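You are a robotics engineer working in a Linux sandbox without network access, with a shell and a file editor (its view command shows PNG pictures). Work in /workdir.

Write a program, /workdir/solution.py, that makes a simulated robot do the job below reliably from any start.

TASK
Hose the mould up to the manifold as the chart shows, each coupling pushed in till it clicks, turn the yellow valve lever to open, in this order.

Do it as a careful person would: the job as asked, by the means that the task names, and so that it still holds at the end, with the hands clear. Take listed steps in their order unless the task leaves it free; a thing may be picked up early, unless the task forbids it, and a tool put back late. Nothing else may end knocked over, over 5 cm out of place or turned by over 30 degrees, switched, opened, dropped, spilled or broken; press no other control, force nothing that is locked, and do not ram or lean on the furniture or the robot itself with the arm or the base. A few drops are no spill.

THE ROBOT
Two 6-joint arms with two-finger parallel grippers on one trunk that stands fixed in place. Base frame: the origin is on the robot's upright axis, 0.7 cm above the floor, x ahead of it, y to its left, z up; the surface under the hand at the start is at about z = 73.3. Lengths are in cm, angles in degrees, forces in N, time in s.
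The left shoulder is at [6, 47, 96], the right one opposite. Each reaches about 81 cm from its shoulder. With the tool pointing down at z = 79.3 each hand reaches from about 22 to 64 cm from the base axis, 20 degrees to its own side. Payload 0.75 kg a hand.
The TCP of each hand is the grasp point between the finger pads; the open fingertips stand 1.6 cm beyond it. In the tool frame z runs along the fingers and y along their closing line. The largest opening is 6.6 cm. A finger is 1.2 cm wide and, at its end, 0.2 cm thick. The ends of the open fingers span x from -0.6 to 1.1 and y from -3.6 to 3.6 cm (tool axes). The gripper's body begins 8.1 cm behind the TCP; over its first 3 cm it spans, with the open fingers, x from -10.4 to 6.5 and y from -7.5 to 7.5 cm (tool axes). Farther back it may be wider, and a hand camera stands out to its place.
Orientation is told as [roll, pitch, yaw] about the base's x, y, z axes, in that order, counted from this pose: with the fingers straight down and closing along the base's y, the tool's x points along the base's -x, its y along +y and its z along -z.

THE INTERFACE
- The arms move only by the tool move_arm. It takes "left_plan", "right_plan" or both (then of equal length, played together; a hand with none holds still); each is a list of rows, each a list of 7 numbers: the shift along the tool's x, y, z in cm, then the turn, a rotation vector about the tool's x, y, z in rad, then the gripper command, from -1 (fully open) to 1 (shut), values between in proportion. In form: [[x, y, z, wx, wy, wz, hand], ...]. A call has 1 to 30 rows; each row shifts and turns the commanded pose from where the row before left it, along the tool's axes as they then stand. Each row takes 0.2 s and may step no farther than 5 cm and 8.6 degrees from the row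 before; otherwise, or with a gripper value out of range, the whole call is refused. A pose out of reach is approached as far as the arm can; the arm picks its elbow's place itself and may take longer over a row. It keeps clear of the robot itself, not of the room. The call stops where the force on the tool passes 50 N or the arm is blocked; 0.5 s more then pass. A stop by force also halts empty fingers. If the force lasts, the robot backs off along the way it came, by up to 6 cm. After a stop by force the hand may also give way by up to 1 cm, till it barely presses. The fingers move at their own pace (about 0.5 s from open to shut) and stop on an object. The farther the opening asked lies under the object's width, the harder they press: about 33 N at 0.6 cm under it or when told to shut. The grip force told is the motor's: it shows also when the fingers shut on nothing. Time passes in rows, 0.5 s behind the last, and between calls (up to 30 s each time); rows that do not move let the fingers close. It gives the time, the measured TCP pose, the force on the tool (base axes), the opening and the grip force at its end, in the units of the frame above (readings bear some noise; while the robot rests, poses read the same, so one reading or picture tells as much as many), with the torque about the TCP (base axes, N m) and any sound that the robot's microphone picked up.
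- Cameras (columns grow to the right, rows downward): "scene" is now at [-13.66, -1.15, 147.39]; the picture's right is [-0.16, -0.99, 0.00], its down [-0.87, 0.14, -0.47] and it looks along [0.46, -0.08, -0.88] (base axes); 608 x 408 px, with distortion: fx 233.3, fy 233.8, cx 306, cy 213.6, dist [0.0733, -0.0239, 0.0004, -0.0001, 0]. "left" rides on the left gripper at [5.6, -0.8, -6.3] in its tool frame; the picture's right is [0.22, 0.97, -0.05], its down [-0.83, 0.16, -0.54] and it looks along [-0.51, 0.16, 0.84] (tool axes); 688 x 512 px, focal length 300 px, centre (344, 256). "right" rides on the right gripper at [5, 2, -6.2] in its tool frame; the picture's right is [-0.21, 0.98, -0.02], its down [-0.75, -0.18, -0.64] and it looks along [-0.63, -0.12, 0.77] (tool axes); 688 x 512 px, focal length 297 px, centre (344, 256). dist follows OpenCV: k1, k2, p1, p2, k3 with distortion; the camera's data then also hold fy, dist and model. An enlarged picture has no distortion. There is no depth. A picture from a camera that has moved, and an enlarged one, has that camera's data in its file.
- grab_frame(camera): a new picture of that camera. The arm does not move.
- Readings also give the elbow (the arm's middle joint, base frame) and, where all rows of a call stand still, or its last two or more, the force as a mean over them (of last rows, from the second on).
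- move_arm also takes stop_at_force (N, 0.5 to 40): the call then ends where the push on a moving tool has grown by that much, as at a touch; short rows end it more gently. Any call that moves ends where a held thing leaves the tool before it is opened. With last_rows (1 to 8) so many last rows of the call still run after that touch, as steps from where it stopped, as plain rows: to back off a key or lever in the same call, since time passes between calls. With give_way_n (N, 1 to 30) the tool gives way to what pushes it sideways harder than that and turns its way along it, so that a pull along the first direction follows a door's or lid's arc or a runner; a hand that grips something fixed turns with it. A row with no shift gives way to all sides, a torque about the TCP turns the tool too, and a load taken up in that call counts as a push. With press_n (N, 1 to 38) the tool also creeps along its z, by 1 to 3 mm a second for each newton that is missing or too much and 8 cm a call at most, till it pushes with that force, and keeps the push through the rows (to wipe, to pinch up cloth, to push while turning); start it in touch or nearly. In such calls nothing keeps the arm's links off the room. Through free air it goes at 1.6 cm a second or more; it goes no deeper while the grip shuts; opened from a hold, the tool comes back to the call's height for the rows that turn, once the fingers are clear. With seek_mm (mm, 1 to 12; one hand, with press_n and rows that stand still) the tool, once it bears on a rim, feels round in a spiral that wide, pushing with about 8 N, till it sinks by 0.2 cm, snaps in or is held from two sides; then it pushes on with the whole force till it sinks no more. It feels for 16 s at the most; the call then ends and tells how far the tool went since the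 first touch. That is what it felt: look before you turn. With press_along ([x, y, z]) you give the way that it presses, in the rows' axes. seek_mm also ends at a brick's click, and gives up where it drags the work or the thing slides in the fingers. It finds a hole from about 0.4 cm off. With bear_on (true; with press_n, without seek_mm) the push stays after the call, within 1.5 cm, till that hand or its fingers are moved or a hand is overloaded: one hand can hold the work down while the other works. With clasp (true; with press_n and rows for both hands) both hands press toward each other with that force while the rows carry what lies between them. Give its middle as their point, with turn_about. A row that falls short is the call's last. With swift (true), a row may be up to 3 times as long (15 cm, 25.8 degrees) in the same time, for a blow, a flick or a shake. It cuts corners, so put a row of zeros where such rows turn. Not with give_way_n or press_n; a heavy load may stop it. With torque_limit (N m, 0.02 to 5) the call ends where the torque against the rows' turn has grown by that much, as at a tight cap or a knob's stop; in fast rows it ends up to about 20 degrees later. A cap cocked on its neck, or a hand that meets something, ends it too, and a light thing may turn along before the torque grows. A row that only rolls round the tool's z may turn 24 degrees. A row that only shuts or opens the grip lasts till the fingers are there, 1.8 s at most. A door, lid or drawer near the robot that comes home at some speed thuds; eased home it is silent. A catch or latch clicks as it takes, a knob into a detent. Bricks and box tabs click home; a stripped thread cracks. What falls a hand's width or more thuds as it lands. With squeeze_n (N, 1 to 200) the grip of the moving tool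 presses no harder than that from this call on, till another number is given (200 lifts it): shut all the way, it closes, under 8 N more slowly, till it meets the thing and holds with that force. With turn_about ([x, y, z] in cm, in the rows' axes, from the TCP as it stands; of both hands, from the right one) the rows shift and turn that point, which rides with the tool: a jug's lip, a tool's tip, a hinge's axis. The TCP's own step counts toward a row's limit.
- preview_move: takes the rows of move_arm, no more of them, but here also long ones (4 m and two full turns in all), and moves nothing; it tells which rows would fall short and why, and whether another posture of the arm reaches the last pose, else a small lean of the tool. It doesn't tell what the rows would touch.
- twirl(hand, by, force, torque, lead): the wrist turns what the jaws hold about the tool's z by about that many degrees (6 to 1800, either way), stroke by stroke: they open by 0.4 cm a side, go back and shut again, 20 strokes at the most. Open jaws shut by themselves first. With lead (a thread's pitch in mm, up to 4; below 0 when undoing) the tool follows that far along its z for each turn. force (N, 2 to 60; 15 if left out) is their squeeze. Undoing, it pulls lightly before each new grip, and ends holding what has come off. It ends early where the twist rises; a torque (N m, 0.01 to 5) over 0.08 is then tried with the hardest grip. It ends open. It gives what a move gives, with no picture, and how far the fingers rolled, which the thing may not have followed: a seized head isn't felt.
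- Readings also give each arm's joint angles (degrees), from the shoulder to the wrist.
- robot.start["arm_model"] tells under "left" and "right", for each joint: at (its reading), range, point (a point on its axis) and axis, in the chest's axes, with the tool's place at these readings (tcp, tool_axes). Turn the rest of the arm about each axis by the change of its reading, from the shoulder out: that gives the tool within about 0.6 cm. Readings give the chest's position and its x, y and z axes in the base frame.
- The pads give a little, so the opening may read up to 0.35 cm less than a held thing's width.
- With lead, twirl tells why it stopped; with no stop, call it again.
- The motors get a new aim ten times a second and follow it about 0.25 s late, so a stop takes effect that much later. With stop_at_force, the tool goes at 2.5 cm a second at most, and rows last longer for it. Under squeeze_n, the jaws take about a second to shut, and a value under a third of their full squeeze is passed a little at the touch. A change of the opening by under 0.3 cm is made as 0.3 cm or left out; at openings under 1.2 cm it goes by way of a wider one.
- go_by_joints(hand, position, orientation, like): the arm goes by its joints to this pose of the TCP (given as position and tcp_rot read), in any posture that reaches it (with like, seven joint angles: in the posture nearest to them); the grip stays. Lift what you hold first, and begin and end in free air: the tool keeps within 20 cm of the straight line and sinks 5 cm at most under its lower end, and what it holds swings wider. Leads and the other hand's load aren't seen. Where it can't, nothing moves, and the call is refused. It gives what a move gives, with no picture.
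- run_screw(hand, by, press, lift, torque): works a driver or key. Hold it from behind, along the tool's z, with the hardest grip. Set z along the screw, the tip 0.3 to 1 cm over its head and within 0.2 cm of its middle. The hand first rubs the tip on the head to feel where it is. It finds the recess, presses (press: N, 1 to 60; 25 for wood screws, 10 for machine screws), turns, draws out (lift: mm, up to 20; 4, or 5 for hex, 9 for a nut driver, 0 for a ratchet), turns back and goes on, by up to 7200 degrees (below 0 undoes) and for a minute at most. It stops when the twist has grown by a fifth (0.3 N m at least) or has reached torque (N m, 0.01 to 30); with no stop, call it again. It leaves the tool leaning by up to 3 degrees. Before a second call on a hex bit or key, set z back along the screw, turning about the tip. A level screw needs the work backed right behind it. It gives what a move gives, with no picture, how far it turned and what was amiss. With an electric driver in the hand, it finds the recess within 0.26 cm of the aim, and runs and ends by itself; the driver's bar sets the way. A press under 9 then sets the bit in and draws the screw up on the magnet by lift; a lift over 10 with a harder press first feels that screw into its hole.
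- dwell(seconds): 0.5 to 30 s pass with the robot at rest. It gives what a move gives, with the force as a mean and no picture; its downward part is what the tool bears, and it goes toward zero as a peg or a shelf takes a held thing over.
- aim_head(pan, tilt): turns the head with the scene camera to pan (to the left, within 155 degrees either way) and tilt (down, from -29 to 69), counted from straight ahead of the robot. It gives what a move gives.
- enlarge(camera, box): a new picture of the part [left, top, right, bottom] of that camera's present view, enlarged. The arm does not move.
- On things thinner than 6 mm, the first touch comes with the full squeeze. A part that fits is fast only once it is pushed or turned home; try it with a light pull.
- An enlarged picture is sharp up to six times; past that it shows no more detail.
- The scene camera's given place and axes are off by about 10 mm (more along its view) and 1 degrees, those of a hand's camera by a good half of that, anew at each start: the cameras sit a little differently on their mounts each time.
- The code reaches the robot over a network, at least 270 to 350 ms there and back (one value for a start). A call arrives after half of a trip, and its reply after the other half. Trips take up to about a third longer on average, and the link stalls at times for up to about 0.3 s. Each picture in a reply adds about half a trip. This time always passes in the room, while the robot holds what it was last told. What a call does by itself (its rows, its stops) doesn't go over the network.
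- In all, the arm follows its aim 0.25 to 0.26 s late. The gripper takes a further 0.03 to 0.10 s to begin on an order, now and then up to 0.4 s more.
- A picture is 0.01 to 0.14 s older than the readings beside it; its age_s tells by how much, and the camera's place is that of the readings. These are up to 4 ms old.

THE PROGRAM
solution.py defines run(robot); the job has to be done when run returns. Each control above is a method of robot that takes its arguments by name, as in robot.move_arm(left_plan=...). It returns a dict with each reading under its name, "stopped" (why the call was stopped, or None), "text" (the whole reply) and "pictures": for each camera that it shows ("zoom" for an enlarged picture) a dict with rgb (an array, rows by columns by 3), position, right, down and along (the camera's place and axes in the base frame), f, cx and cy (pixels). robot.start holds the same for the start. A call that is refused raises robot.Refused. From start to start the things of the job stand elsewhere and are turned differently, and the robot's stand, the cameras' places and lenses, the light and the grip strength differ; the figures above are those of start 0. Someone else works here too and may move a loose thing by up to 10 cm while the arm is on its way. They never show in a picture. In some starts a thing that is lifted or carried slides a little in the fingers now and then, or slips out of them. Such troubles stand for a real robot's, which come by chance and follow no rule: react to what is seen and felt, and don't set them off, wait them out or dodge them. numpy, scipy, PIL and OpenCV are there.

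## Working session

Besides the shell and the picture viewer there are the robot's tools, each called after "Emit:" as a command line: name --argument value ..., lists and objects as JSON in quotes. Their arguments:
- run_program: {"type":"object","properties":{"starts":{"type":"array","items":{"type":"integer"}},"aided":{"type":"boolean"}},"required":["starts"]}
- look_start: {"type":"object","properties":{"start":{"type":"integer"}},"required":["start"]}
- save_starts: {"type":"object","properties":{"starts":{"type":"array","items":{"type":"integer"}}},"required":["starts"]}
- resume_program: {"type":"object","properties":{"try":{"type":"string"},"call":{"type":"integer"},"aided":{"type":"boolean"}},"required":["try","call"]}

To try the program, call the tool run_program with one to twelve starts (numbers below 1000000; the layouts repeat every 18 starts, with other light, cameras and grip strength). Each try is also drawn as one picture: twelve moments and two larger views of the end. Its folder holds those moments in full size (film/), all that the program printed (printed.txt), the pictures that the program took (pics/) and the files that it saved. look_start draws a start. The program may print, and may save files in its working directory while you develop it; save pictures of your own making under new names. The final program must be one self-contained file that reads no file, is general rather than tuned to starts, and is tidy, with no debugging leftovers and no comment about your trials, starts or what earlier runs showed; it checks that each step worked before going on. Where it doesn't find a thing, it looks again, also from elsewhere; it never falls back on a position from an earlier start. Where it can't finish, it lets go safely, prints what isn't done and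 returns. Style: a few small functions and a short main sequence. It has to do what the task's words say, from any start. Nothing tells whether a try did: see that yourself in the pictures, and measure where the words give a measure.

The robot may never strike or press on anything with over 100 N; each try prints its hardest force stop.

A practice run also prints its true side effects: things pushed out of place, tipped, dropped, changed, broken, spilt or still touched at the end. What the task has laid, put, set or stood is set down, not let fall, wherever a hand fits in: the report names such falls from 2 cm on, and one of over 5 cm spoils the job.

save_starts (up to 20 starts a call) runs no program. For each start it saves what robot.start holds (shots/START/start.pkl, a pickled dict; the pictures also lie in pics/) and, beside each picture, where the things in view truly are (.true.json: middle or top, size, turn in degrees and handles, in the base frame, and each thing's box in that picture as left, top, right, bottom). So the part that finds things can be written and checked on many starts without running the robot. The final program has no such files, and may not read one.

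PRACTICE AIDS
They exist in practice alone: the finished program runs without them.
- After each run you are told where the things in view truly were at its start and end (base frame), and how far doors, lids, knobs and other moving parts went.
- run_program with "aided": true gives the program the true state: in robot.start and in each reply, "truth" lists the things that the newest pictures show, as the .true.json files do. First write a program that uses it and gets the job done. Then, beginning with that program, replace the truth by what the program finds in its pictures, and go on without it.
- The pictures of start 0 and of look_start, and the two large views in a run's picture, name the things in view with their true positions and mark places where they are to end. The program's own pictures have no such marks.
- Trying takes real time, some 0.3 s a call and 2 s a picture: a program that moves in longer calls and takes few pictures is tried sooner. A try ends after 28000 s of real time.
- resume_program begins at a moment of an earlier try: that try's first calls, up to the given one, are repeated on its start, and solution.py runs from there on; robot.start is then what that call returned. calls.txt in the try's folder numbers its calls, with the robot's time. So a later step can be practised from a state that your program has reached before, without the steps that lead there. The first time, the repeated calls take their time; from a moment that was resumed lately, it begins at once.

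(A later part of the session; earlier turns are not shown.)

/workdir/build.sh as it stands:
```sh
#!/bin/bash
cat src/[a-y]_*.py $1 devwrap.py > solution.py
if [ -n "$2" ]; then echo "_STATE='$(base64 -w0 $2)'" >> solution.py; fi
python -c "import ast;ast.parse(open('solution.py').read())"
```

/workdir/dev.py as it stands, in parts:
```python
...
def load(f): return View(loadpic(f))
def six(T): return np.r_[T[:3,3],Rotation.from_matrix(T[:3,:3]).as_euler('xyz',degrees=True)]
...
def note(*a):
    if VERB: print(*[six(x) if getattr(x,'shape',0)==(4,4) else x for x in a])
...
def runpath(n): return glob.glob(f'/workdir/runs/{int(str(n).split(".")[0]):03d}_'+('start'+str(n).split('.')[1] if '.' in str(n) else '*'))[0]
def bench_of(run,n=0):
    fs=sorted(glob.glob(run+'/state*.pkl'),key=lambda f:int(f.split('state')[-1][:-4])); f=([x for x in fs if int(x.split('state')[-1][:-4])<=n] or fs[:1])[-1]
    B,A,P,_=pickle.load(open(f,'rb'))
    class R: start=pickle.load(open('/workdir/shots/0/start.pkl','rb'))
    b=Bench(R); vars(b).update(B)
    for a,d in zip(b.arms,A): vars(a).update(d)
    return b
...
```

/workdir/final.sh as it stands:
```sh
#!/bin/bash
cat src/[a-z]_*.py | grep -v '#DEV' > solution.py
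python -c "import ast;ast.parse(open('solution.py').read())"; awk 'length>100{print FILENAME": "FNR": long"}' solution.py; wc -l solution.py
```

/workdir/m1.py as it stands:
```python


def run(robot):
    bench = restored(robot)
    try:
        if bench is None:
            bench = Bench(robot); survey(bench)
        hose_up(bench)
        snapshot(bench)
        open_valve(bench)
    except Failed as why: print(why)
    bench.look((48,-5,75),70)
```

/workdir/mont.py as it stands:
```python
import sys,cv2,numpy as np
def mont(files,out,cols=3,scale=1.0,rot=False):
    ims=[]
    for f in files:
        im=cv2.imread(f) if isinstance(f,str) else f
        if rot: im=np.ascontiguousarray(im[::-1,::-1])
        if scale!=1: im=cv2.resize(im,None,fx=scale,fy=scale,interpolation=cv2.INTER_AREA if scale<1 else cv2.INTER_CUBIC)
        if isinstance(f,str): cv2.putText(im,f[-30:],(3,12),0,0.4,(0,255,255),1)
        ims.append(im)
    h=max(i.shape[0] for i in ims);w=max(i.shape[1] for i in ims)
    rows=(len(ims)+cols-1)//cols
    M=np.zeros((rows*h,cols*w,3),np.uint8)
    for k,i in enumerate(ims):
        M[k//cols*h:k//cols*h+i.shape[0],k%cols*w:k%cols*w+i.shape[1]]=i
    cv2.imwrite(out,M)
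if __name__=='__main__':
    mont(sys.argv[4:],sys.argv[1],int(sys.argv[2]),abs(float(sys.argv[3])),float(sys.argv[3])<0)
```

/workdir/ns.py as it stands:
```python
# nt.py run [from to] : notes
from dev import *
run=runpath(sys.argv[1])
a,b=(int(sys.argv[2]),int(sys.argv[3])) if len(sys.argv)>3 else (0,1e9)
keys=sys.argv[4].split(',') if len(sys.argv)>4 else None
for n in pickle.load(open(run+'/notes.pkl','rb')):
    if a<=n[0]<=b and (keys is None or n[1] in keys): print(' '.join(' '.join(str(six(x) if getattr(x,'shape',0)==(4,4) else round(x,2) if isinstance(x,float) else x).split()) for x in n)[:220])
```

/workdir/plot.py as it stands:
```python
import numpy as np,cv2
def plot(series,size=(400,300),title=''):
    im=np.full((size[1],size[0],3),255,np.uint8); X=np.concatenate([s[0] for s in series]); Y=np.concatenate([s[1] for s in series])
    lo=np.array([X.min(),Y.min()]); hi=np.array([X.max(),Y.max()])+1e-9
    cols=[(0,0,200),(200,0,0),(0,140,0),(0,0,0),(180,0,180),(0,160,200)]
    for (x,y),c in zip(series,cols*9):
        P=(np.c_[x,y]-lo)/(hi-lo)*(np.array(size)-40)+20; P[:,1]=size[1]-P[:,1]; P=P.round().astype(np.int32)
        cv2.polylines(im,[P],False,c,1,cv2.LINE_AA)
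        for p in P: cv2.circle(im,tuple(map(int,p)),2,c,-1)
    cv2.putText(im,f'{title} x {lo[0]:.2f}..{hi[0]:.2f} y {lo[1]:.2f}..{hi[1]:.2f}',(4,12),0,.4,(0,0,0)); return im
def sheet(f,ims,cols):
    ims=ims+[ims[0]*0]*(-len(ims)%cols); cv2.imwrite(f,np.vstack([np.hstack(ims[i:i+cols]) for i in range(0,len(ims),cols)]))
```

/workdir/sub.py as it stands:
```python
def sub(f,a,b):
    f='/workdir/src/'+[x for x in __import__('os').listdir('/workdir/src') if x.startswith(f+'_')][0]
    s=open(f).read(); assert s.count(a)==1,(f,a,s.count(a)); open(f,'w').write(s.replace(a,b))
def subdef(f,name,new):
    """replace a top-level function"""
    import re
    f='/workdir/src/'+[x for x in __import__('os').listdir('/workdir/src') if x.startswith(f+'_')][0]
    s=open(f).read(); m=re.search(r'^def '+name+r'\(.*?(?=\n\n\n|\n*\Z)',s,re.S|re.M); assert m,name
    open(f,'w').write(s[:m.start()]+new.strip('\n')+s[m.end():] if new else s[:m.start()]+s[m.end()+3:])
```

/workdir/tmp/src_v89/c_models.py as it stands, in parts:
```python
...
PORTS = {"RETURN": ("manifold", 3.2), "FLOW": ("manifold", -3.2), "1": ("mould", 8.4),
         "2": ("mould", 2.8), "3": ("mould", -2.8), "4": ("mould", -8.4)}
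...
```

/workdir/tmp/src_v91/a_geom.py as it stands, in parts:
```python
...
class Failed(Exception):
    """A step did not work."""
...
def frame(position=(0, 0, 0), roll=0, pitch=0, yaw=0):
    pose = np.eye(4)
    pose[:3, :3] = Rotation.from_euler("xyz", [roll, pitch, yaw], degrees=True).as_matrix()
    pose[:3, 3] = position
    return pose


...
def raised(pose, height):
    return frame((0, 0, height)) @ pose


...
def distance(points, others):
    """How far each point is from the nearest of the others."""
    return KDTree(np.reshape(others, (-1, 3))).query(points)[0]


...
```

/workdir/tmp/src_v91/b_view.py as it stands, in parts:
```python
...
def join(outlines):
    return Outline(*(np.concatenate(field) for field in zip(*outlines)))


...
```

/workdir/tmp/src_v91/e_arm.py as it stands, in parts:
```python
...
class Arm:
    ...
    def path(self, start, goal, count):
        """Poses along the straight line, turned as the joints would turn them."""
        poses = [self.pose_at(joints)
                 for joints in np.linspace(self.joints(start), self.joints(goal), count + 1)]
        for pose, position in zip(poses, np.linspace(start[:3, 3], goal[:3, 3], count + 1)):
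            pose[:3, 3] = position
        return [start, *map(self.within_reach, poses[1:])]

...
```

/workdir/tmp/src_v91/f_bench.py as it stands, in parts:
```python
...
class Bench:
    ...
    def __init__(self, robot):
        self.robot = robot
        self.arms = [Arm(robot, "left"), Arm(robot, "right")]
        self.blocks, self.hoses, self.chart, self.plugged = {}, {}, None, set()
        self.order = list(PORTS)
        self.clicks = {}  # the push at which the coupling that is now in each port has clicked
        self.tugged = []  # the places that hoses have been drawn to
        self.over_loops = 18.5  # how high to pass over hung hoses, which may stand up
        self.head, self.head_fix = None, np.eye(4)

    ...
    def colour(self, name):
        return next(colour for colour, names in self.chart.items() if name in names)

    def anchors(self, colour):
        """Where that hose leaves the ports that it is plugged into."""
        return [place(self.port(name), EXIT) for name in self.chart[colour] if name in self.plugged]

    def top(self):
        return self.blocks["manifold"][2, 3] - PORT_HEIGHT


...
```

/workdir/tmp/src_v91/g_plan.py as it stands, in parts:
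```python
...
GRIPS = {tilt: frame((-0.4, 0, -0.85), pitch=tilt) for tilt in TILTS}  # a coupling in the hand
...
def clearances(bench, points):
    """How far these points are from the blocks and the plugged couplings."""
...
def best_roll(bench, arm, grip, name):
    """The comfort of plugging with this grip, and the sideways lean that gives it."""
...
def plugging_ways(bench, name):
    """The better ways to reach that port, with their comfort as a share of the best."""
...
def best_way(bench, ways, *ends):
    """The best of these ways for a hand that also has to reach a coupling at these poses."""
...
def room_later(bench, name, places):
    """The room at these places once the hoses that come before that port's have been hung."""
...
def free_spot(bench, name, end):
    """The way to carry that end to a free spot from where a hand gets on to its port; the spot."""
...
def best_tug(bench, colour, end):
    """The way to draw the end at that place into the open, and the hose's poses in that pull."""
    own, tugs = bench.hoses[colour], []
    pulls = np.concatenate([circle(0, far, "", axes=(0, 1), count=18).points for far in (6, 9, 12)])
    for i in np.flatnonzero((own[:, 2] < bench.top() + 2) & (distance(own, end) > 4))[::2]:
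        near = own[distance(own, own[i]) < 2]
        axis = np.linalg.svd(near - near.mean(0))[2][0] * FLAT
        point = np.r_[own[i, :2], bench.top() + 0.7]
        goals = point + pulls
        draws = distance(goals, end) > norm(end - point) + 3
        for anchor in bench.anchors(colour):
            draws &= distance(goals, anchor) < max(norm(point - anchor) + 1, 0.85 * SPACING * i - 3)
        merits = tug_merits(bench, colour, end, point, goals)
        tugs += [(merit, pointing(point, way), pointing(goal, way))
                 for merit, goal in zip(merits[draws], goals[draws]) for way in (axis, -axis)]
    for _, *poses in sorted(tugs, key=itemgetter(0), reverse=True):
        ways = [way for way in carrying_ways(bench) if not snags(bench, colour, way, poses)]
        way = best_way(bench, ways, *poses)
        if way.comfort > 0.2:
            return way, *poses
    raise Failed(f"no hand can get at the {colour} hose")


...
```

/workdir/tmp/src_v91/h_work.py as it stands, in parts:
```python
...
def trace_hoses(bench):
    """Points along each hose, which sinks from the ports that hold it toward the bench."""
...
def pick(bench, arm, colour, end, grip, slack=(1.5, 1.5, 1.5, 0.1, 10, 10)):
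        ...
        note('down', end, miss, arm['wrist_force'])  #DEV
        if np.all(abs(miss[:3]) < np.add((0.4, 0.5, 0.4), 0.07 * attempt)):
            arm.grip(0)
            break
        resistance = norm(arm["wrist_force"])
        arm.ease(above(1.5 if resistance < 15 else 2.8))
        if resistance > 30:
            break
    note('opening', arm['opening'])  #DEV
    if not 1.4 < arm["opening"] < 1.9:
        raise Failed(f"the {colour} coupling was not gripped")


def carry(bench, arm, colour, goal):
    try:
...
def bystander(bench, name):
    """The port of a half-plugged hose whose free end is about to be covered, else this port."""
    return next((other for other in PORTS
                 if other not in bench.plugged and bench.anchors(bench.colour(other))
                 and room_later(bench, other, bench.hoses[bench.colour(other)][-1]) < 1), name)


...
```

View /workdir/tmp/m.png

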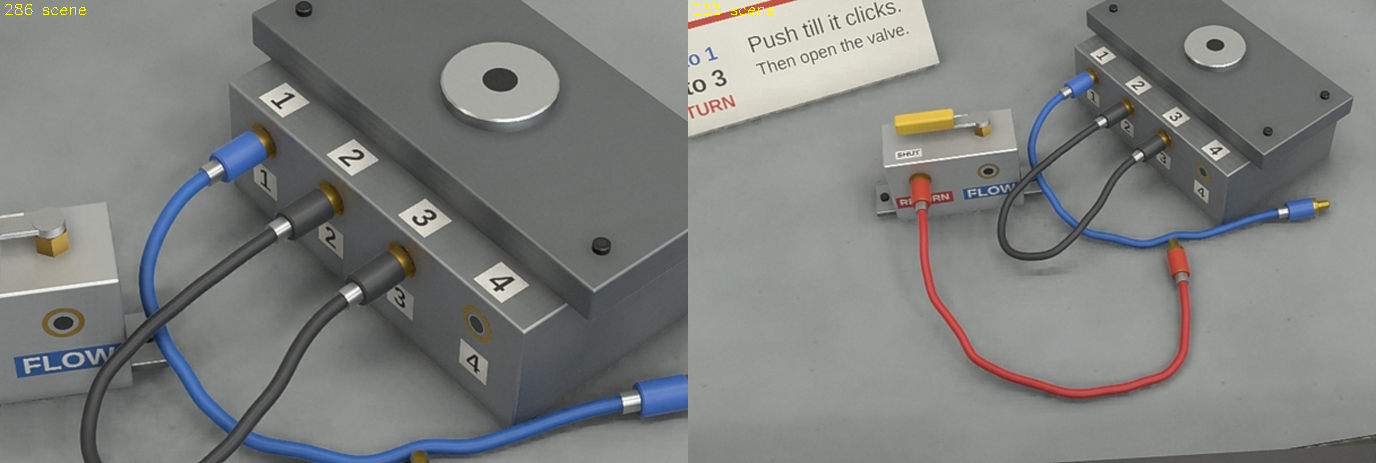

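```bash
cd /workdir && cat > t122.py <<'E'
from dev import *
np.set_printoptions(precision=1)
tot=0; new=[]; tugs=[]
for run in sorted(glob.glob('runs/*')):
    k=int(run.split('/')[1][:3]); st=int(run.split('start')[1].split('_')[0])
    if k<70 or not os.path.exists(run+'/notes.pkl'): continue
    N=pickle.load(open(run+'/notes.pkl','rb'))
    for i,n in enumerate(N):
        if n[1]=='SHIFT' and n[3]=='TUG':
            nx=[m for m in N[i+1:i+4] if m[1] in('opening','FAILED')]
            if nx and st%18!=8: tugs.append((k,st,nx[0][2] if nx[0][1]=='opening' else -1))
        if n[1]=='PLAN':
            fs=sorted(int(f.split('state')[-1][:-4]) for f in glob.glob(run+'/state*.pkl'))
            later=[f for f in fs if f>n[0]]
            if not later: continue
            try: b0=bench_of(run,n[0]); b=bench_of(run,later[0])
            except Exception as e: continue
            b.plugged=b0.plugged
            if b.anchors(n[2]): continue
            for c in b.chart:
                if len(b.anchors(c))==1 and c in b.hoses:
                    tot+=1; cl=clearances(b,b.hoses[c][-1])
                    if cl<3.5: new.append((k,st,st%18,c,round(float(cl),1)))
print(tot,new); print(len(tugs),[t for t in tugs if t[2]<0.3])
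E
python t122.py
```

```text
146 [(78, 323, 17, 'red', 2.6), (78, 341, 17, 'red', 2.9), (83, 466, 16, 'red', 3.4), (83, 467, 17, 'red', 2.4), (91, 557, 17, 'red', 3.4), (101, 660, 12, 'black', 3.2), (102, 656, 8, 'blue', 2.0), (102, 656, 8, 'blue', 2.1), (102, 656, 8, 'blue', 1.9), (105, 116, 8, 'blue', 2.1), (105, 116, 8, 'blue', 2.1), (105, 116, 8, 'blue', 2.3), (105, 116, 8, 'blue', 2.1), (105, 116, 8, 'blue', 2.1), (105, 116, 8, 'blue', 2.1), (105, 116, 8, 'blue', 2.1), (105, 116, 8, 'blue', 2.1), (105, 116, 8, 'blue', 2.1), (105, 116, 8, 'blue', 2.1), (105, 638, 8, 'blue', 1.9), (105, 638, 8, 'blue', 2.0), (105, 638, 8, 'blue', 1.9), (109, 116, 8, 'blue', 1.8), (109, 116, 8, 'blue', 1.9), (109, 116, 8, 'blue', 1.8), (109, 44, 8, 'blue', 1.8), (109, 44, 8, 'blue', 1.9), (109, 44, 8, 'blue', 1.8), (109, 62, 8, 'blue', 2.2), (109, 62, 8, 'blue', 2.4), (109, 62, 8, 'blue', 2.2), (109, 98, 8, 'blue', 1.8), (109, 98, 8, 'blue', 1.9), (109, 98, 8, 'blue', 1.9)]
193 [(78, 326, 0.0), (78, 326, 0.13), (78, 329, 0.0), (82, 401, 0.0), (82, 409, -1), (82, 409, -1), (83, 409, 0.14), (83, 450, 0.0), (83, 462, 0.09), (83, 462, 0.15), (95, 373, 0.0), (95, 558, 0.0), (95, 606, 0.0), (95, 606, 0.05), (95, 606, 0.22), (95, 606, 0.2), (95, 606, 0.22), (95, 606, -1), (97, 552, 0.0), (101, 660, -1)]
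```

```bash
cd /workdir && cat > tmp/ed.py <<'E'
from sub import *
sub('h','''    """The port of a half-plugged hose whose free end is about to be covered, else this port."""
    return next((other for other in PORTS
                 if other not in bench.plugged and bench.anchors(bench.colour(other))
                 and room_later(bench, other, bench.hoses[bench.colour(other)][-1]) < 1), name)
''','''    """The port of a half-plugged hose whose free end is about to be shut in, else this port."""
    for port in PORTS:
        if port not in bench.plugged and bench.anchors(bench.colour(port)):
            end = bench.hoses[bench.colour(port)][-1]
            if room_later(bench, port, end) < 1 or clearances(bench, end) < 3:
                return port
    return name
''')
sub('h','''    note('opening', arm['opening'])  #DEV
    for pose in raised(hold, 1.5), raised(goal, 1.2):
''','''    note('opening', arm['opening'])  #DEV
    if arm["opening"] < 0.3:
        bench.missed = hold[:3, 3]
        raise Failed(f"the {bench.colour(name)} hose was not gripped")
    for pose in raised(hold, 1.5), raised(goal, 1.2):
''')
sub('f','''        self.over_loops =''','''        self.missed = np.zeros(3)  # where the fingers last missed a hose
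        self.over_loops =''')
sub('g','''    for i in np.flatnonzero((own[:, 2] < bench.top() + 2) & (distance(own, end) > 4))[::2]:
''','''    low = own[:, 2] < bench.top() + 2
    for i in np.flatnonzero(low & (distance(own, end) > 4) & (distance(own, bench.missed) > 2))[::2]:
''')
E
PYTHONPATH=. python tmp/ed.py; ./final.sh; ./build.sh m1.py runs/109_start62/state101.pkl
```

```text
solution.py: 1063: long
1597 solution.py
```

```bash
cd /workdir && cat > tmp/ed.py <<'E'
from sub import *
sub('g','''    low = own[:, 2] < bench.top() + 2
    for i in np.flatnonzero(low & (distance(own, end) > 4) & (distance(own, bench.missed) > 2))[::2]:
''','''    apart = (distance(own, end) > 4) & (distance(own, bench.missed) > 2)
    for i in np.flatnonzero(apart & (own[:, 2] < bench.top() + 2))[::2]:
''')
E
PYTHONPATH=. python tmp/ed.py; ./final.sh; ./build.sh m1.py runs/109_start62/state101.pkl
```

```text
1597 solution.py
```

Emit:
resume_program --try "109_start62" --call 101 --aided true

```text
start 62: the program ran to its end; ended at 807 s after 327 calls; force stops 0; side effects: none; picture: runs/110_start62/film.png
truly, at the start (base frame, cm): black hose middle [31.4, 28.9, 73.9]; black coupling middle [41.9, 36.4, 74.2], turned -73.0 degrees; black coupling middle [41.4, 22.6, 74.2], turned -97.0 degrees; red hose middle [28.6, -4.5, 73.8]; red coupling middle [35.8, 9.4, 74.2], turned -75.0 degrees; red coupling middle [41.8, -9.1, 74.2], turned -52.0 degrees; blue hose middle [36.2, -35.1, 73.8]; blue coupling middle [42.5, -24.7, 74.2], turned -74.0 degrees; blue coupling middle [50.0, -39.6, 74.2], turned -84.0 degrees; yellow valve lever middle [52.5, 13.1, 83.3], turned to 0.0 degrees (shut 0.0, open 90.0); steel mould middle [59.8, -13.0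, 78.6], turned -145.0 degrees
truly, at the end (base frame, cm): black hose middle [49.8, 3.0, 78.9]; black coupling middle [56.8, -4.2, 78.9], turned 38.0 degrees; black coupling middle [52.4, -7.4, 78.9], turned -145.0 degrees; red hose middle [37.7, 4.7, 76.2]; red coupling middle [48.0, 14.6, 78.9], turned -84.0 degrees; red coupling middle [47.7, -10.7, 79.0], turned -144.0 degrees; blue hose middle [47.8, 7.8, 76.8]; blue coupling middle [61.4, -0.9, 78.9], turned -142.0 degrees; blue coupling middle [48.8, 8.2, 78.9], turned -83.0 degrees; yellow valve lever middle [57.5, 9.2, 83.3], turned to 90.0 degrees (shut 0.0, open 90.0)
truly, parts that move: yellow valve lever turns from 0 (shut) to 90 (open) degrees: 0 at the start, 0 to 90 on the way, 90 at the end
```

```bash
cd /workdir && python su.py 110; python ns.py 110 0 500 SHIFT,opening,push,heard | cut -c1-150 | awk '!/push/ || NR%2==0' | head -70
```

```text
110_start62 @101 TUG blue l t28 op0.63 | @115 shift blue r t16 | @136 shift black l t22 | @158 3 r0.5 t22 F24 | @192 shift black l t22 | @213 2 r1.0 t10 dn3 [-0. 0.1 0.4] F40 | @258 RET l1.0 t16 F24 | @297 FLO l0.7 t22 F24 | @331 4 r1.0 t16 runs6/2 F28 | @377 lever [89, 0]
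105 SHIFT blue TUG left [-0.4 0. -0.85 0. 28. 0. ] [ 47.22 -21.32 73.81 0.14 3.56 -79.66] [ 43.71 -6.74 74.28 0. 0. -80.44] [ 41.63 5.08 74.28 0. 0. -
109 opening 0.63
119 SHIFT blue FLOW right [-0.4 0. -0.85 0. 16. 0. ] [ 44.44 -9.52 73.8 0.13 2.03 -64.44] [36. 0. 74.48 0. 0. 50. ]
128 opening 1.66
142 SHIFT black 3 left [-0.4 0. -0.85 0. 22. 0. ] [40.85 22.7 73.91 0.21 3.38 -4.97] [ 40.5 -1.5 74.48 0. 0. -20. ]
151 opening 1.66
171 opening 1.66
183 push 8 [ 0.85 0.04 -0.07 29.58 -0.36 0.71] [3.9, 14.2, -7.2]
185 push 16 [ 1.18 -0.01 0.05 29.34 -0.42 0.75] [1.2, 22.7, -5.6]
187 heard snap
196 SHIFT black 2 left [-0.4 0. -0.85 0. 22. 0. ] [39.54 24.37 73.64 0.08 2.3 88.11] [ 28.5 -3. 74.48 0. 0. -50. ]
205 opening 1.64
230 opening 1.66
246 push 12 [ 0.96 0.01 -0.09 29.29 -1.17 1.56] [-9.7, 7.2, -5.0]
248 push 20 [ 1.16 -0.07 0.11 29.29 -0.88 0.32] [-6.7, 9.8, -8.0]
250 push 28 [ 1.33 -0.04 0.13 29.27 -0.88 0.42] [-4.0, 12.9, -6.9]
252 push 36 [ 1.55 -0.07 0.1 29.5 -0.59 0.17] [1.2, 17.5, -6.8]
253 heard snap
253 push 40 [ 1.62 -0.08 0.13 29.36 -0.78 0.45] [-4.1, 12.6, -6.7]
271 opening 1.66
288 push 8 [ 0.71 0.04 -0.08 0.3 0.68 -0.49] [-15.2, 6.6, 1.7]
290 push 16 [ 0.98 0.06 -0.1 0.4 0.66 -0.16] [-22.9, 5.1, 2.3]
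292 heard snap
310 opening 1.66
323 push 12 [ 0.87 0.08 -0.12 -4.86 0.8 0.5 ] [-18.8, 6.6, -0.5]
325 push 20 [ 1.21 0.09 -0.12 -5.05 0.8 0.83] [-23.9, 4.7, 1.0]
326 heard snap
326 push 24 [ 1.47 0.09 -0.12 -4.57 0.71 0.52] [-30.6, 9.0, 0.7]
344 opening 1.66
365 push 8 [ 0.72 0.02 -0.02 17.64 -0.31 1.08] [3.8, 15.9, -6.9]
367 push 16 [ 1.02 -0.03 0.13 17.8 0.07 0.42] [-1.9, 23.1, -4.6]
369 push 24 [ 1.23 0.03 0.14 17.57 -0.01 0.55] [-1.4, 22.4, -2.8]
370 heard snap
370 push 28 [ 1.35 0.03 0.13 17.57 -0.11 0.35] [-2.7, 20.8, -2.2]
```

```bash
cd /workdir && cp -r src tmp/src_v92 && ./final.sh && cp solution.py tmp/final_v10.py && grep -n "note(\|snapshot\|truth" solution.py
```

```text
1597 solution.py
```

Emit:
run_program --starts '[908,926,944,962,660,663,917,912]'

```text
start 908: the program ran to its end; ended at 1065 s after 534 calls; force stops 0; side effects: none; picture: runs/111_start908/film.png
truly, at the start (base frame, cm): black hose middle [31.3, 29.0, 73.9]; black coupling middle [41.8, 36.3, 74.2], turned -76.0 degrees; black coupling middle [41.4, 22.6, 74.2], turned -96.0 degrees; red hose middle [28.6, -4.4, 73.8]; red coupling middle [35.8, 9.4, 74.2], turned -73.0 degrees; red coupling middle [42.3, -9.2, 74.2], turned -58.0 degrees; blue hose middle [36.1, -35.1, 73.8]; blue coupling middle [42.6, -24.6, 74.2], turned -73.0 degrees; blue coupling middle [49.7, -39.3, 74.2], turned -79.0 degrees; yellow valve lever middle [52.5, 13.1, 83.3], turned to 0.0 degrees (shut 0.0, open 90.0); steel mould middle [59.8, -13.0, 78.6], turned -145.0 degrees
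truly, at the end (base frame, cm): black hose middle [38.5, -5.5, 75.7]; black coupling middle [37.5, 3.8, 74.2], turned -59.0 degrees; black coupling middle [52.3, -7.4, 78.9], turned -142.0 degrees; red hose middle [37.4, 4.3, 76.6]; red coupling middle [48.0, 14.5, 78.9], turned -82.0 degrees; red coupling middle [47.7, -10.7, 78.9], turned -142.0 degrees; blue hose middle [46.9, 5.2, 76.7]; blue coupling middle [61.4, -0.9, 78.9], turned -142.0 degrees; blue coupling middle [48.7, 8.1, 78.9], turned -82.0 degrees; yellow valve lever middle [52.5, 13.1, 83.3], turned to 0.0 degrees (shut 0.0, open 90.0)
truly, parts that move: yellow valve lever turns from 0 (shut) to 90 (open) degrees: 0 at the start, 0 to 0 on the way, 0 at the end
Port 2: no hand can get at the black hose.
Port 2: no hand can get at the black hose.
Port 2: no hand can get at the black hose.
Port 2: no hand can get at the black hose.
Stopped: the valve has to stay shut while a port is empty. Not done: port 2, the valve.

start 926: the program ran to its end; ended at 1003 s after 521 calls; force stops 0; side effects: none; picture: runs/111_start926/film.png
truly, at the start (base frame, cm): black hose middle [31.4, 28.9, 73.9]; black coupling middle [41.8, 36.4, 74.2], turned -73.0 degrees; black coupling middle [41.3, 22.6, 74.2], turned -97.0 degrees; red hose middle [28.6, -4.5, 73.8]; red coupling middle [35.8, 9.4, 74.2], turned -75.0 degrees; red coupling middle [41.9, -9.1, 74.2], turned -52.0 degrees; blue hose middle [36.2, -35.0, 73.8]; blue coupling middle [42.5, -24.7, 74.2], turned -74.0 degrees; blue coupling middle [50.1, -39.5, 74.2], turned -85.0 degrees; yellow valve lever middle [52.5, 13.2, 83.3], turned to 0.0 degrees (shut 0.0, open 90.0); steel mould middle [59.8, -13.0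, 78.6], turned -145.0 degrees
truly, at the end (base frame, cm): black hose middle [47.8, 1.9, 77.4]; black coupling middle [56.9, -4.1, 78.9], turned -144.0 degrees; black coupling middle [52.3, -7.4, 78.9], turned -143.0 degrees; red hose middle [37.8, 4.8, 76.3]; red coupling middle [48.0, 14.6, 78.9], turned -84.0 degrees; red coupling middle [47.7, -10.7, 79.0], turned -144.0 degrees; blue hose middle [47.8, 7.9, 76.8]; blue coupling middle [61.4, -0.9, 78.9], turned -142.0 degrees; blue coupling middle [48.7, 8.2, 78.9], turned -83.0 degrees; yellow valve lever middle [57.5, 9.2, 83.3], turned to 90.0 degrees (shut 0.0, open 90.0)
truly, parts that move: yellow valve lever turns from 0 (shut) to 90 (open) degrees: 0 at the start, 0 to 90 on the way, 90 at the end
Port 3: the coupling did not click in port 3.

start 944: the program ran to its end; ended at 809 s after 408 calls; force stops 0; side effects: none; picture: runs/111_start944/film.png
truly, at the start (base frame, cm): black hose middle [31.4, 29.0, 73.9]; black coupling middle [41.9, 36.4, 74.2], turned -75.0 degrees; black coupling middle [41.4, 22.6, 74.2], turned -96.0 degrees; red hose middle [28.5, -4.5, 73.8]; red coupling middle [35.8, 9.4, 74.2], turned -73.0 degrees; red coupling middle [41.9, -9.1, 74.2], turned -54.0 degrees; blue hose middle [36.1, -35.1, 73.8]; blue coupling middle [42.5, -24.7, 74.2], turned -74.0 degrees; blue coupling middle [49.9, -39.4, 74.2], turned -81.0 degrees; yellow valve lever middle [52.5, 13.1, 83.3], turned to 0.0 degrees (shut 0.0, open 90.0); steel mould middle [59.8, -13.0, 78.6], turned -145.0 degrees
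truly, at the end (base frame, cm): black hose middle [47.9, 1.9, 77.0]; black coupling middle [56.9, -4.2, 78.9], turned -145.0 degrees; black coupling middle [52.3, -7.5, 78.9], turned -143.0 degrees; red hose middle [37.7, 4.7, 76.1]; red coupling middle [48.0, 14.6, 78.9], turned -85.0 degrees; red coupling middle [47.7, -10.7, 78.9], turned -143.0 degrees; blue hose middle [47.6, 7.4, 76.5]; blue coupling middle [61.4, -0.9, 78.9], turned -142.0 degrees; blue coupling middle [48.8, 8.2, 78.9], turned -83.0 degrees; yellow valve lever middle [57.5, 9.2, 83.3], turned to 90.0 degrees (shut 0.0, open 90.0)
truly, parts that move: yellow valve lever turns from 0 (shut) to 90 (open) degrees: 0 at the start, 0 to 90 on the way, 90 at the end

start 962: the program ran to its end; ended at 838 s after 439 calls; force stops 0; side effects: none; picture: runs/111_start962/film.png
truly, at the start (base frame, cm): black hose middle [31.4, 29.0, 73.9]; black coupling middle [41.9, 36.4, 74.2], turned -75.0 degrees; black coupling middle [41.4, 22.6, 74.2], turned -96.0 degrees; red hose middle [28.5, -4.4, 73.8]; red coupling middle [35.8, 9.4, 74.2], turned -74.0 degrees; red coupling middle [42.1, -9.2, 74.2], turned -57.0 degrees; blue hose middle [36.1, -35.1, 73.8]; blue coupling middle [42.5, -24.7, 74.2], turned -74.0 degrees; blue coupling middle [49.9, -39.5, 74.2], turned -82.0 degrees; yellow valve lever middle [52.5, 13.1, 83.3], turned to 0.0 degrees (shut 0.0, open 90.0); steel mould middle [59.8, -13.0, 78.6], turned -145.0 degrees
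truly, at the end (base frame, cm): black hose middle [47.8, 1.9, 77.3]; black coupling middle [56.9, -4.1, 78.9], turned -144.0 degrees; black coupling middle [52.3, -7.5, 78.9], turned -143.0 degrees; red hose middle [37.8, 4.6, 76.2]; red coupling middle [48.0, 14.6, 78.9], turned -84.0 degrees; red coupling middle [47.8, -10.7, 79.0], turned -144.0 degrees; blue hose middle [47.6, 7.6, 76.7]; blue coupling middle [61.3, -0.9, 78.9], turned -141.0 degrees; blue coupling middle [48.8, 8.2, 78.9], turned -84.0 degrees; yellow valve lever middle [57.5, 9.2, 83.3], turned to 90.0 degrees (shut 0.0, open 90.0)
truly, parts that move: yellow valve lever turns from 0 (shut) to 90 (open) degrees: 0 at the start, 0 to 90 on the way, 90 at the end

start 660: the program ran to its end; ended at 732 s after 377 calls; force stops 0; side effects: none; picture: runs/111_start660/film.png
truly, at the start (base frame, cm): black hose middle [42.1, 17.7, 75.4]; black coupling middle [50.7, 20.5, 75.8], turned -103.0 degrees; black coupling middle [53.5, 17.4, 75.8], turned -72.0 degrees; red hose middle [27.3, -9.8, 75.4]; red coupling middle [39.2, 2.9, 75.8], turned -82.0 degrees; red coupling middle [37.5, -22.5, 75.8], turned -96.0 degrees; blue hose middle [31.6, -22.9, 75.7]; blue coupling middle [41.6, -15.9, 75.8], turned -88.0 degrees; blue coupling middle [42.9, -26.4, 75.8], turned -74.0 degrees; yellow valve lever middle [54.0, 3.2, 84.8], turned to 0.0 degrees (shut 0.0, open 90.0); steel mould middle [56.9, -23.5, 80.2], turned -115.0 degrees
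truly, at the end (base frame, cm): black hose middle [39.4, -15.8, 78.9]; black coupling middle [50.0, -17.3, 80.4], turned -116.0 degrees; black coupling middle [47.7, -22.4, 80.5], turned -114.0 degrees; red hose middle [38.2, -8.9, 80.5]; red coupling middle [49.9, 5.6, 80.4], turned -95.0 degrees; red coupling middle [45.4, -27.5, 80.5], turned -115.0 degrees; blue hose middle [41.3, -5.6, 79.2]; blue coupling middle [52.4, -12.2, 80.4], turned 70.0 degrees; blue coupling middle [49.2, -0.8, 80.5], turned -96.0 degrees; yellow valve lever middle [57.9, -1.8, 84.8], turned to 90.0 degrees (shut 0.0, open 90.0)
truly, parts that move: yellow valve lever turns from 0 (shut) to 90 (open) degrees: 0 at the start, 0 to 90 on the way, 90 at the end

start 663: the program ran to its end; ended at 554 s after 302 calls; force stops 0; side effects: none; picture: runs/111_start663/film.png
truly, at the start (base frame, cm): black hose middle [38.5, 29.4, 73.7]; black coupling middle [45.3, 39.0, 74.1], turned -59.0 degrees; black coupling middle [49.7, 30.3, 74.1], turned -58.0 degrees; red hose middle [26.3, 6.7, 73.7]; red coupling middle [39.4, 14.3, 74.1], turned -106.0 degrees; red coupling middle [35.6, -5.0, 74.1], turned -94.0 degrees; blue hose middle [31.1, -24.4, 73.7]; blue coupling middle [35.6, -11.5, 74.1], turned -54.0 degrees; blue coupling middle [45.2, -27.7, 74.1], turned -74.0 degrees; yellow valve lever middle [52.7, 14.9, 83.2], turned to 0.0 degrees (shut 0.0, open 90.0); steel mould middle [60.9, -9.7, 78.5], turned -32.0 degrees
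truly, at the end (base frame, cm): black hose middle [50.7, -25.9, 77.3]; black coupling middle [53.8, -15.6, 78.8], turned -33.0 degrees; black coupling middle [58.5, -18.7, 78.8], turned -32.0 degrees; red hose middle [33.4, 3.5, 75.1]; red coupling middle [48.5, 17.1, 78.8], turned -93.0 degrees; red coupling middle [32.6, -17.2, 74.1], turned -138.0 degrees; blue hose middle [40.8, -3.2, 77.4]; blue coupling middle [47.9, 10.7, 78.8], turned -93.0 degrees; blue coupling middle [49.0, -12.7, 78.8], turned -33.0 degrees; yellow valve lever middle [52.7, 14.9, 83.2], turned to 0.0 degrees (shut 0.0, open 90.0)
truly, parts that move: yellow valve lever turns from 0 (shut) to 90 (open) degrees: 0 at the start, 0 to 0 on the way, 0 at the end
Port 4: the red hose is too short for the way the mould stands.
Stopped: the valve has to stay shut while a port is empty. Not done: port 4, the valve.

start 917: the program ran to its end; ended at 724 s after 390 calls; force stops 0; side effects: none; picture: runs/111_start917/film.png
truly, at the start (base frame, cm): black hose middle [24.5, 20.8, 75.0]; black coupling middle [36.5, 21.1, 75.3], turned -105.0 degrees; black coupling middle [32.7, 17.6, 75.3], turned -77.0 degrees; red hose middle [34.1, -14.0, 74.9]; red coupling middle [39.3, 2.7, 75.3], turned -54.0 degrees; red coupling middle [47.8, -19.2, 75.3], turned -54.0 degrees; blue hose middle [33.1, -40.1, 75.0]; blue coupling middle [41.1, -32.3, 75.3], turned -76.0 degrees; blue coupling middle [44.4, -38.5, 75.3], turned -52.0 degrees; yellow valve lever middle [50.5, 8.9, 84.4], turned to 0.0 degrees (shut 0.0, open 90.0); steel mould middle [61.3, -13.1, 79.7], turned -118.0 degrees
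truly, at the end (base frame, cm): black hose middle [44.3, -5.0, 77.4]; black coupling middle [54.8, -6.5, 80.0], turned -119.0 degrees; black coupling middle [52.1, -11.5, 80.0], turned -117.0 degrees; red hose middle [37.9, -1.2, 77.6]; red coupling middle [46.4, 11.2, 80.0], turned -96.0 degrees; red coupling middle [49.5, -16.5, 80.0], turned -117.0 degrees; blue hose middle [42.1, 0.6, 77.9]; blue coupling middle [45.7, 4.9, 80.0], turned -95.0 degrees; blue coupling middle [57.3, -1.6, 80.0], turned -115.0 degrees; yellow valve lever middle [54.5, 4.0, 84.4], turned to 90.0 degrees (shut 0.0, open 90.0)
truly, parts that move: yellow valve lever turns from 0 (shut) to 90 (open) degrees: 0 at the start, 0 to 90 on the way, 90 at the end

start 912: the program ran to its end; ended at 704 s after 380 calls; force stops 0; side effects: none; picture: runs/111_start912/film.png
truly, at the start (base frame, cm): black hose middle [41.9, 17.7, 75.4]; black coupling middle [50.3, 20.1, 75.8], turned -107.0 degrees; black coupling middle [53.4, 17.6, 75.8], turned -71.0 degrees; red hose middle [27.3, -9.8, 75.4]; red coupling middle [39.1, 3.0, 75.8], turned -81.0 degrees; red coupling middle [37.6, -22.5, 75.8], turned -97.0 degrees; blue hose middle [31.5, -22.9, 75.7]; blue coupling middle [41.6, -15.9, 75.8], turned -88.0 degrees; blue coupling middle [42.7, -26.4, 75.8], turned -73.0 degrees; yellow valve lever middle [54.0, 3.2, 84.8], turned to 0.0 degrees (shut 0.0, open 90.0); steel mould middle [56.9, -23.5, 80.2], turned -115.0 degrees
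truly, at the end (base frame, cm): black hose middle [39.5, -15.7, 78.8]; black coupling middle [50.1, -17.3, 80.4], turned -115.0 degrees; black coupling middle [47.7, -22.4, 80.4], turned -114.0 degrees; red hose middle [38.6, -8.9, 79.8]; red coupling middle [50.0, 5.6, 80.4], turned -97.0 degrees; red coupling middle [45.4, -27.5, 80.5], turned -114.0 degrees; blue hose middle [41.5, -5.0, 78.4]; blue coupling middle [52.4, -12.2, 80.4], turned -117.0 degrees; blue coupling middle [49.2, -0.7, 80.5], turned -95.0 degrees; yellow valve lever middle [58.0, -1.7, 84.8], turned to 89.1 degrees (shut 0.0, open 90.0)
truly, parts that move: yellow valve lever turns from 0 (shut) to 90 (open) degrees: 0 at the start, 0 to 89.1 on the way, 89.1 at the end
```

```bash
cd /workdir && cat t53.py; rm -f tmp/m.png; python t53.py 111.908
```

```text
# t53.py folder cols scale n... : the program's own pictures by file number
import sys,glob,cv2,json,numpy as np
from plot import sheet
run=glob.glob(f'/workdir/runs/{int(sys.argv[1].split(".")[0]):03d}_start{sys.argv[1].split(".")[1]}')[0]
F={int(f.split('/')[-1][:3]):f for f in glob.glob(run+'/pics/*.png')}
if len(sys.argv)==2:
    print(' '.join(f"{n}{'H' if json.load(open(F[n][:-3]+'json'))['position'][2]>130 else 'h'}" for n in sorted(F))); sys.exit()
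s=float(sys.argv[3]); ims=[]
for n in map(int,sys.argv[4:]):
    n=max(k for k in F if k<=n); im=cv2.imread(F[n])
    if json.load(open(F[n][:-3]+'json'))['position'][2]<130: im=im[::-1,::-1]
    im=cv2.resize((255*(im/255)**.8).astype(np.uint8),(int(688*s),int(688*s*im.shape[0]/im.shape[1])),interpolation=cv2.INTER_AREA)
    cv2.putText(im,str(n),(3,14),0,.5,(0,255,255),1); ims.append(im)
h=max(i.shape[0] for i in ims); sheet('tmp/m.png',[np.pad(i,((0,h-i.shape[0]),(0,0),(0,0))) for i in ims],int(sys.argv[2]))
0h 2h 6h 10H 11H 12H 13H 16h 18h 21h 23h 26h 28h 31h 33h 39h 41h 44h 46h 49h 51h 54h 56h 60H 62H 63H 64H 65H 68h 70h 73h 79h 82h 86h 90h 93h 113H 114H 115H 117H 130H 131H 132H 133H 134H 136H 138h 141h 143h 155H 157H 158H 159H 161h 164h 166h 171h 175h 178h 197H 198H 199H 200H 203h 205h 207h 221H 222H 223H 224H 226h 228h 231h 243H 244H 245H 246H 248h 250h 252h 264H 265H 266H 267H 270h 272h 274h 286H 287H 288H 289H 291h 294h 296h 308H 309H 310H 311H 313h 315h 317h 329H 330H 331H 332H 334h 336h 339h 350H 351H 352H 353H 356h 358h 360h 371H 372H 373H 374H 377h 379h 381h 386h 389h 392h 407H 408H 409H 410H 412h 414h 416h 428H 429H 430H 431H 433h 435h 437h 443h 446h 449h 464H 465H 466H 467H 469h 471h 473h 478h 481h 484h 500H 501H 502H 503H 504H 505H 506H 507H 508H 509H 510H 511H 512H 513H 514H 515H 516H 517H 519H 520H 521H 522H 523H 524H 525H 526H 527H 528H 529H 530H 542H 543H 544H 545H 556H 557H 558H 559H 571H 572H 573H 574H 575H 576H 577H 588H 589H
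```

```bash
cd /workdir && rm -f tmp/m.png; python t53.py 111.908 3 0.7 200 224 246 267 289 311 332 353 374
```

```text
(no output)
```

View /workdir/tmp/m.png

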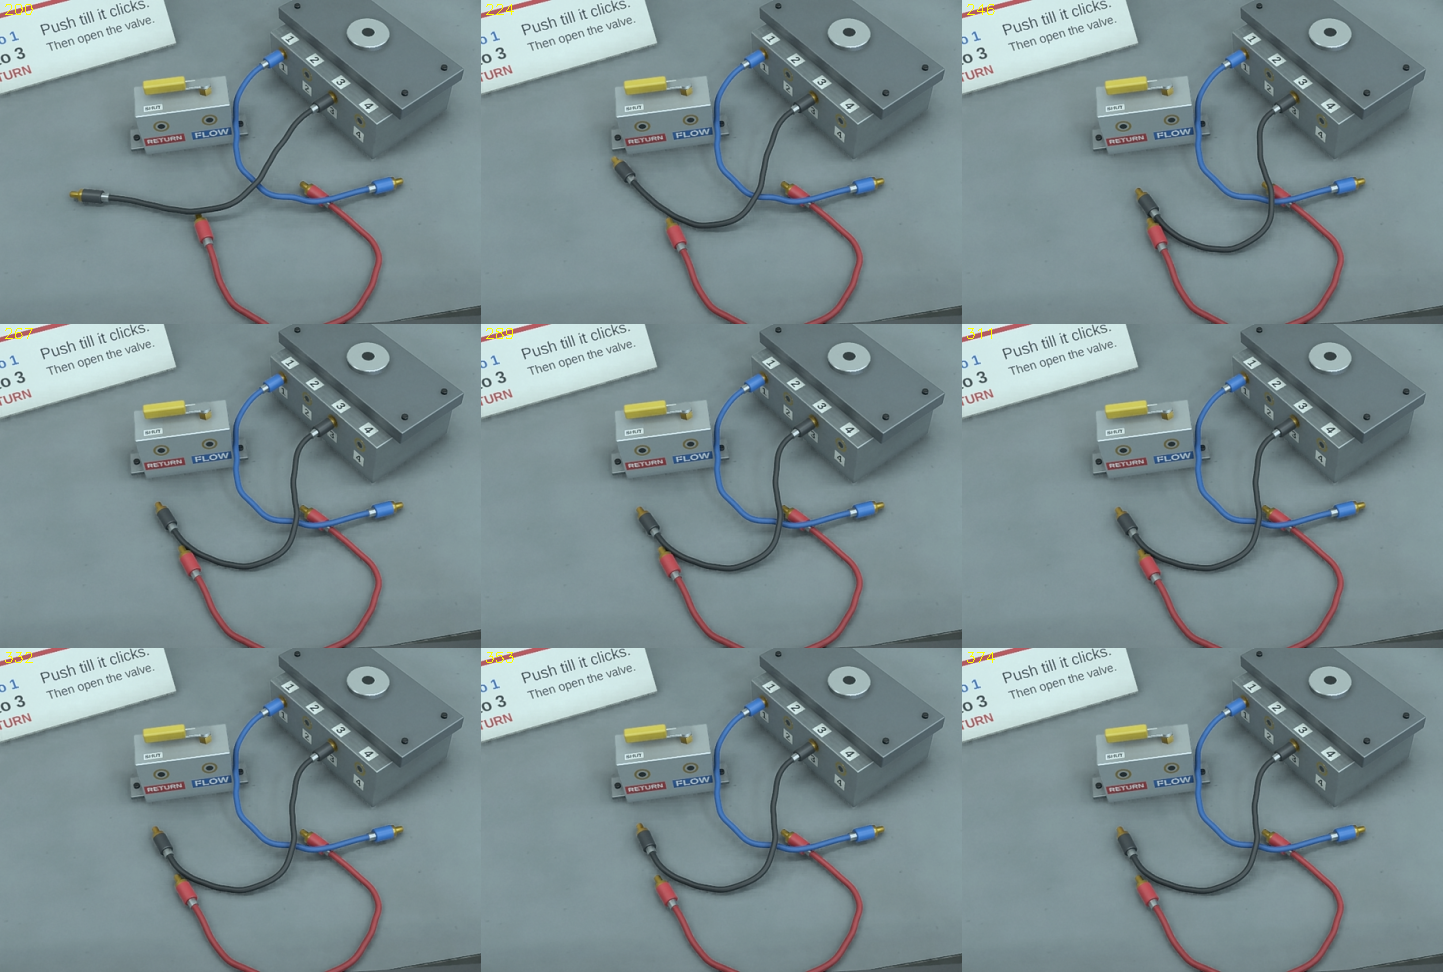

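```bash
cd /workdir && cat > t123.py <<'E'
from dev import *
np.set_printoptions(precision=1)
tot=0
for run in sorted(glob.glob('runs/*')):
    k=int(run.split('/')[1][:3]); st=int(run.split('start')[1].split('_')[0])
    if k<78 or not os.path.exists(run+'/notes.pkl'): continue
    N=pickle.load(open(run+'/notes.pkl','rb')); S={}
    for n in N:
        if n[1]=='SHIFT' and n[3]!='TUG': S.setdefault(n[3],[]).append((six(n[-2])[[0,1,5]],six(n[-1])[[0,1,5]])); tot+=1
    for p,L in S.items():
        if len(L)>1: print(k,st,st%18,p,' | '.join(f'{a}>{b}' for a,b in L[:4]).replace('  ',' '))
print(tot)
run=runpath('110.62'); b=bench_of(run,213); b.plugged={'1','3'}
print([(w.arm.side,round(six(w.grip)[4]),round(w.comfort,2)) for w in plugging_ways(b,'2')])
v=load(glob.glob(runpath('111.908')+'/pics/266*.png')[0]); v.pose=v.pose@b.head_fix; b.look=lambda *a:v; trace_hoses(b)
e=b.hoses['black'][-1]; print(e)
end=frame((e[0]-.5,e[1],b.top()+.8),yaw=28)
w,s=free_spot(b,'2',end); print(w.arm.side,six(s), best_way(b,plugging_ways(b,'2'),s)[:1],best_way(b,plugging_ways(b,'2'),end)[:1])
E
python t123.py
```

```text
78 338 14 4 [41.6 -6.7 26.3]>[ 33. -21. -20.] | [44.4 -6. 19.9]>[ 33. -21. -20.]
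82 409 13 4 [ 29.5 -25.9 -43.2]>[ 27. -28.5 -20. ] | [ 27.5 -29.2 -62. ]>[ 28.5 -28.5 20. ] | [ 24.1 -3.9 -36.7]>[28.5 -1.5 20. ]
82 410 14 4 [41.7 -6.9 25.8]>[ 28.5 -19.5 -50. ] | [ 24.1  6.6 -52.5]>[28.5 9. 28.7]
82 417 3 4 [37.8 -4.5 -8.3]>[ 27.  -7.5 -20. ] | [ 29.3 10.5 -30.3]>[ 27. -6. -20.]
83 453 3 4 [37.8 -4.4 -7.7]>[ 27.  -7.5 -20. ] | [ 25.9  5.4 -51.7]>[ 27. -6. -20.]
83 462 12 1 [ 40.1 -3.4 -79.1]>[ 33.  -4.5 -50. ] | [ 47.9  0.5 -37. ]>[ 33.  -4.5 -50. ] | [41.7 13.3 23.8]>[ 31.5  4.5 -50. ]
95 606 12 1 [ 48.5  7.2 -22.1]>[ 31.5 -3. -20. ] | [44.3 11.  4.8]>[ 31.5  4.5 -50. ]
97 552 12 1 [ 37.7  -3.4 -118.2]>[ 34.5 -9. -50. ] | [ 48.5  4.9 -24.2]>[34.5 7.5 50. ] | [47.2 7.9 2.2]>[34.5 9. 50. ] | [32.7 13.6 74. ]>[ 30.  3. -20.]
101 660 12 3 [53.6 17.2 17.5]>[ 37.5 -10.5 -20. ] | [35.5 10. 21.7]>[ 34.5 -10.5 -20. ]
105 98 8 FLOW [ 38. -11.8 -79.3]>[33. 3. 50.] | [ 33.1 -9.4 -65.5]>[33.  1.5 50. ]
179
[('right', 10, np.float64(1.0)), ('right', 16, np.float64(0.92))]
[59.8  1.7 74.1]Traceback (most recent call last):
  File "/workdir/t123.py", line 18, in <module>
    w,s=free_spot(b,'2',end); print(w.arm.side,six(s), best_way(b,plugging_ways(b,'2'),s)[:1],best_way(b,plugging_ways(b,'2'),end)[:1])
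        ~~~~~~~~~^^^^^^^^^^^
  File "/workdir/src/g_plan.py", line 179, in free_spot
    raise Failed("no hand can bring the coupling to a free spot")
dev.Failed: no hand can bring the coupling to a free spot
```

```bash
cd /workdir && cat > t124.py <<'E'
from dev import *
np.set_printoptions(precision=1)
run=runpath('110.62'); b=bench_of(run,213); b.plugged={'1','3'}
v=load(glob.glob(runpath('111.908')+'/pics/266*.png')[0]); b.look=lambda *a:v; trace_hoses(b)
print(b.hoses['blue'][::8]); print(b.hoses['red'][::10])
end=frame((40.5,12.5,b.top()+.8),yaw=25)
w,s=free_spot(b,'2',end); print(w.arm.side,six(s), best_way(b,plugging_ways(b,'2'),s)[:1],best_way(b,plugging_ways(b,'2'),end)[:1])
for arm in b.arms: print(arm.side,[(t,np.round(best_roll(b,arm,g,'2'),2)) for t,g in GRIPS.items()])
W=plugging_ways(b,'2')
for yaw in (-20,20,50):
  print(yaw)
  for x in (45,42,39,36,33,30,27): print(x,' '.join(f'{best_way(b,W,frame((x,y,b.top()+.8),yaw=yaw)).comfort:5.1f}' for y in range(18,-10,-3)))
E
python t124.py
```

```text
[[ 46.3   6.5  75.1]
 [ 43.5   5.5  74.3]
 [ 40.5   3.4  74.1]
 [ 38.9  -0.9  74.1]
 [ 38.2  -6.   74.1]
 [ 39.3  -9.2  74.1]
 [ 39.4 -12.9  74.1]]
[[ 36.4  -6.5  74.1]
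 [ 33.2  -9.2  74.1]
 [ 39.7  -3.9  74.1]
 [ 26.9 -10.3  74.1]
 [ 22.5  -7.5  74.1]
 [ 21.    3.5  74.1]
 [ 23.6   7.4  74.1]
 [ 27.7   9.7  74.1]
 [ 32.1  11.4  74.1]
 [ 34.4  12.4  74.1]]
left [ 33.    1.5  74.5   0.    0.  -20. ] (np.float64(0.9400540749502568),) (np.float64(-0.31986533573892983),)
left [(-2, array([ -0., -56.])), (4, array([-0., 56.])), (10, array([ -0., -56.])), (16, array([-0., 56.])), (22, array([ -0., -56.])), (28, array([ -0., -56.]))]
right [(-2, array([ -0., -56.])), (4, array([ -0., -56.])), (10, array([ 0.2, 30. ])), (16, array([ 0.2, 30. ])), (22, array([ 0., 30.])), (28, array([ -0., -56.]))]
-20
45  -0.3  -0.3  -0.3  -0.3  -0.3  -0.3  -0.2   0.5   0.9   1.0
42  -0.3  -0.3  -0.3  -0.3  -0.3  -0.3   0.3   0.9   1.0   1.0
39  -0.3  -0.3  -0.3  -0.3  -0.3   0.0   0.7   1.0   1.0   1.0
36  -0.3  -0.3  -0.3  -0.3  -0.3   0.4   0.9   1.0   1.0   1.0
33  -0.3  -0.3  -0.3  -0.3  -0.0   0.7   1.0   1.0   1.0   1.0
30  -0.3  -0.3  -0.3  -0.3   0.3   0.9   1.0   1.0   1.0   1.0
27  -0.3  -0.3  -0.3  -0.3   0.6   1.0   1.0   1.0   1.0   1.0
20
45  -0.3  -0.3  -0.3  -0.3  -0.3   0.0   0.6   0.9   1.0  -1.0
42  -0.3  -0.3  -0.3  -0.3  -0.3   0.5   0.9   1.0   1.0   1.0
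39  -0.3  -0.3  -0.3  -0.3   0.2   0.8   1.0   1.0   1.0   1.0
36  -0.3  -0.3  -0.3  -0.3   0.5   0.9   1.0   1.0   1.0   1.0
33  -0.3  -0.3  -0.3   0.2   0.8   1.0   1.0   1.0   1.0   1.0
30  -0.3  -0.3  -0.3   0.4   0.9   1.0   1.0   1.0   1.0   1.0
27  -2.4  -2.4  -2.4  -2.4  -2.4  -2.4  -2.4  -2.4  -2.4  -2.4
50
45  -1.0  -1.0  -0.4  -0.4  -0.3   0.3   0.8   0.3   1.0  -1.0
42  -0.3  -0.3  -0.3  -0.3   0.1   0.7   0.9   1.0   1.0   1.0
39  -0.3  -0.3  -0.3  -0.3   0.5   0.9   1.0   1.0   1.0   1.0
36  -0.3  -0.3  -0.3   0.2   0.8   0.9   1.0   1.0   1.0   1.0
33  -0.3  -0.3  -0.3   0.5   0.9   1.0   1.0   1.0   1.0   1.0
30  -0.3  -0.3   0.1   0.8   0.9   1.0   1.0   1.0   1.0   1.0
27  -0.3  -0.3  -0.2   0.2   0.2   0.2   0.2   0.2   0.2   0.2
```

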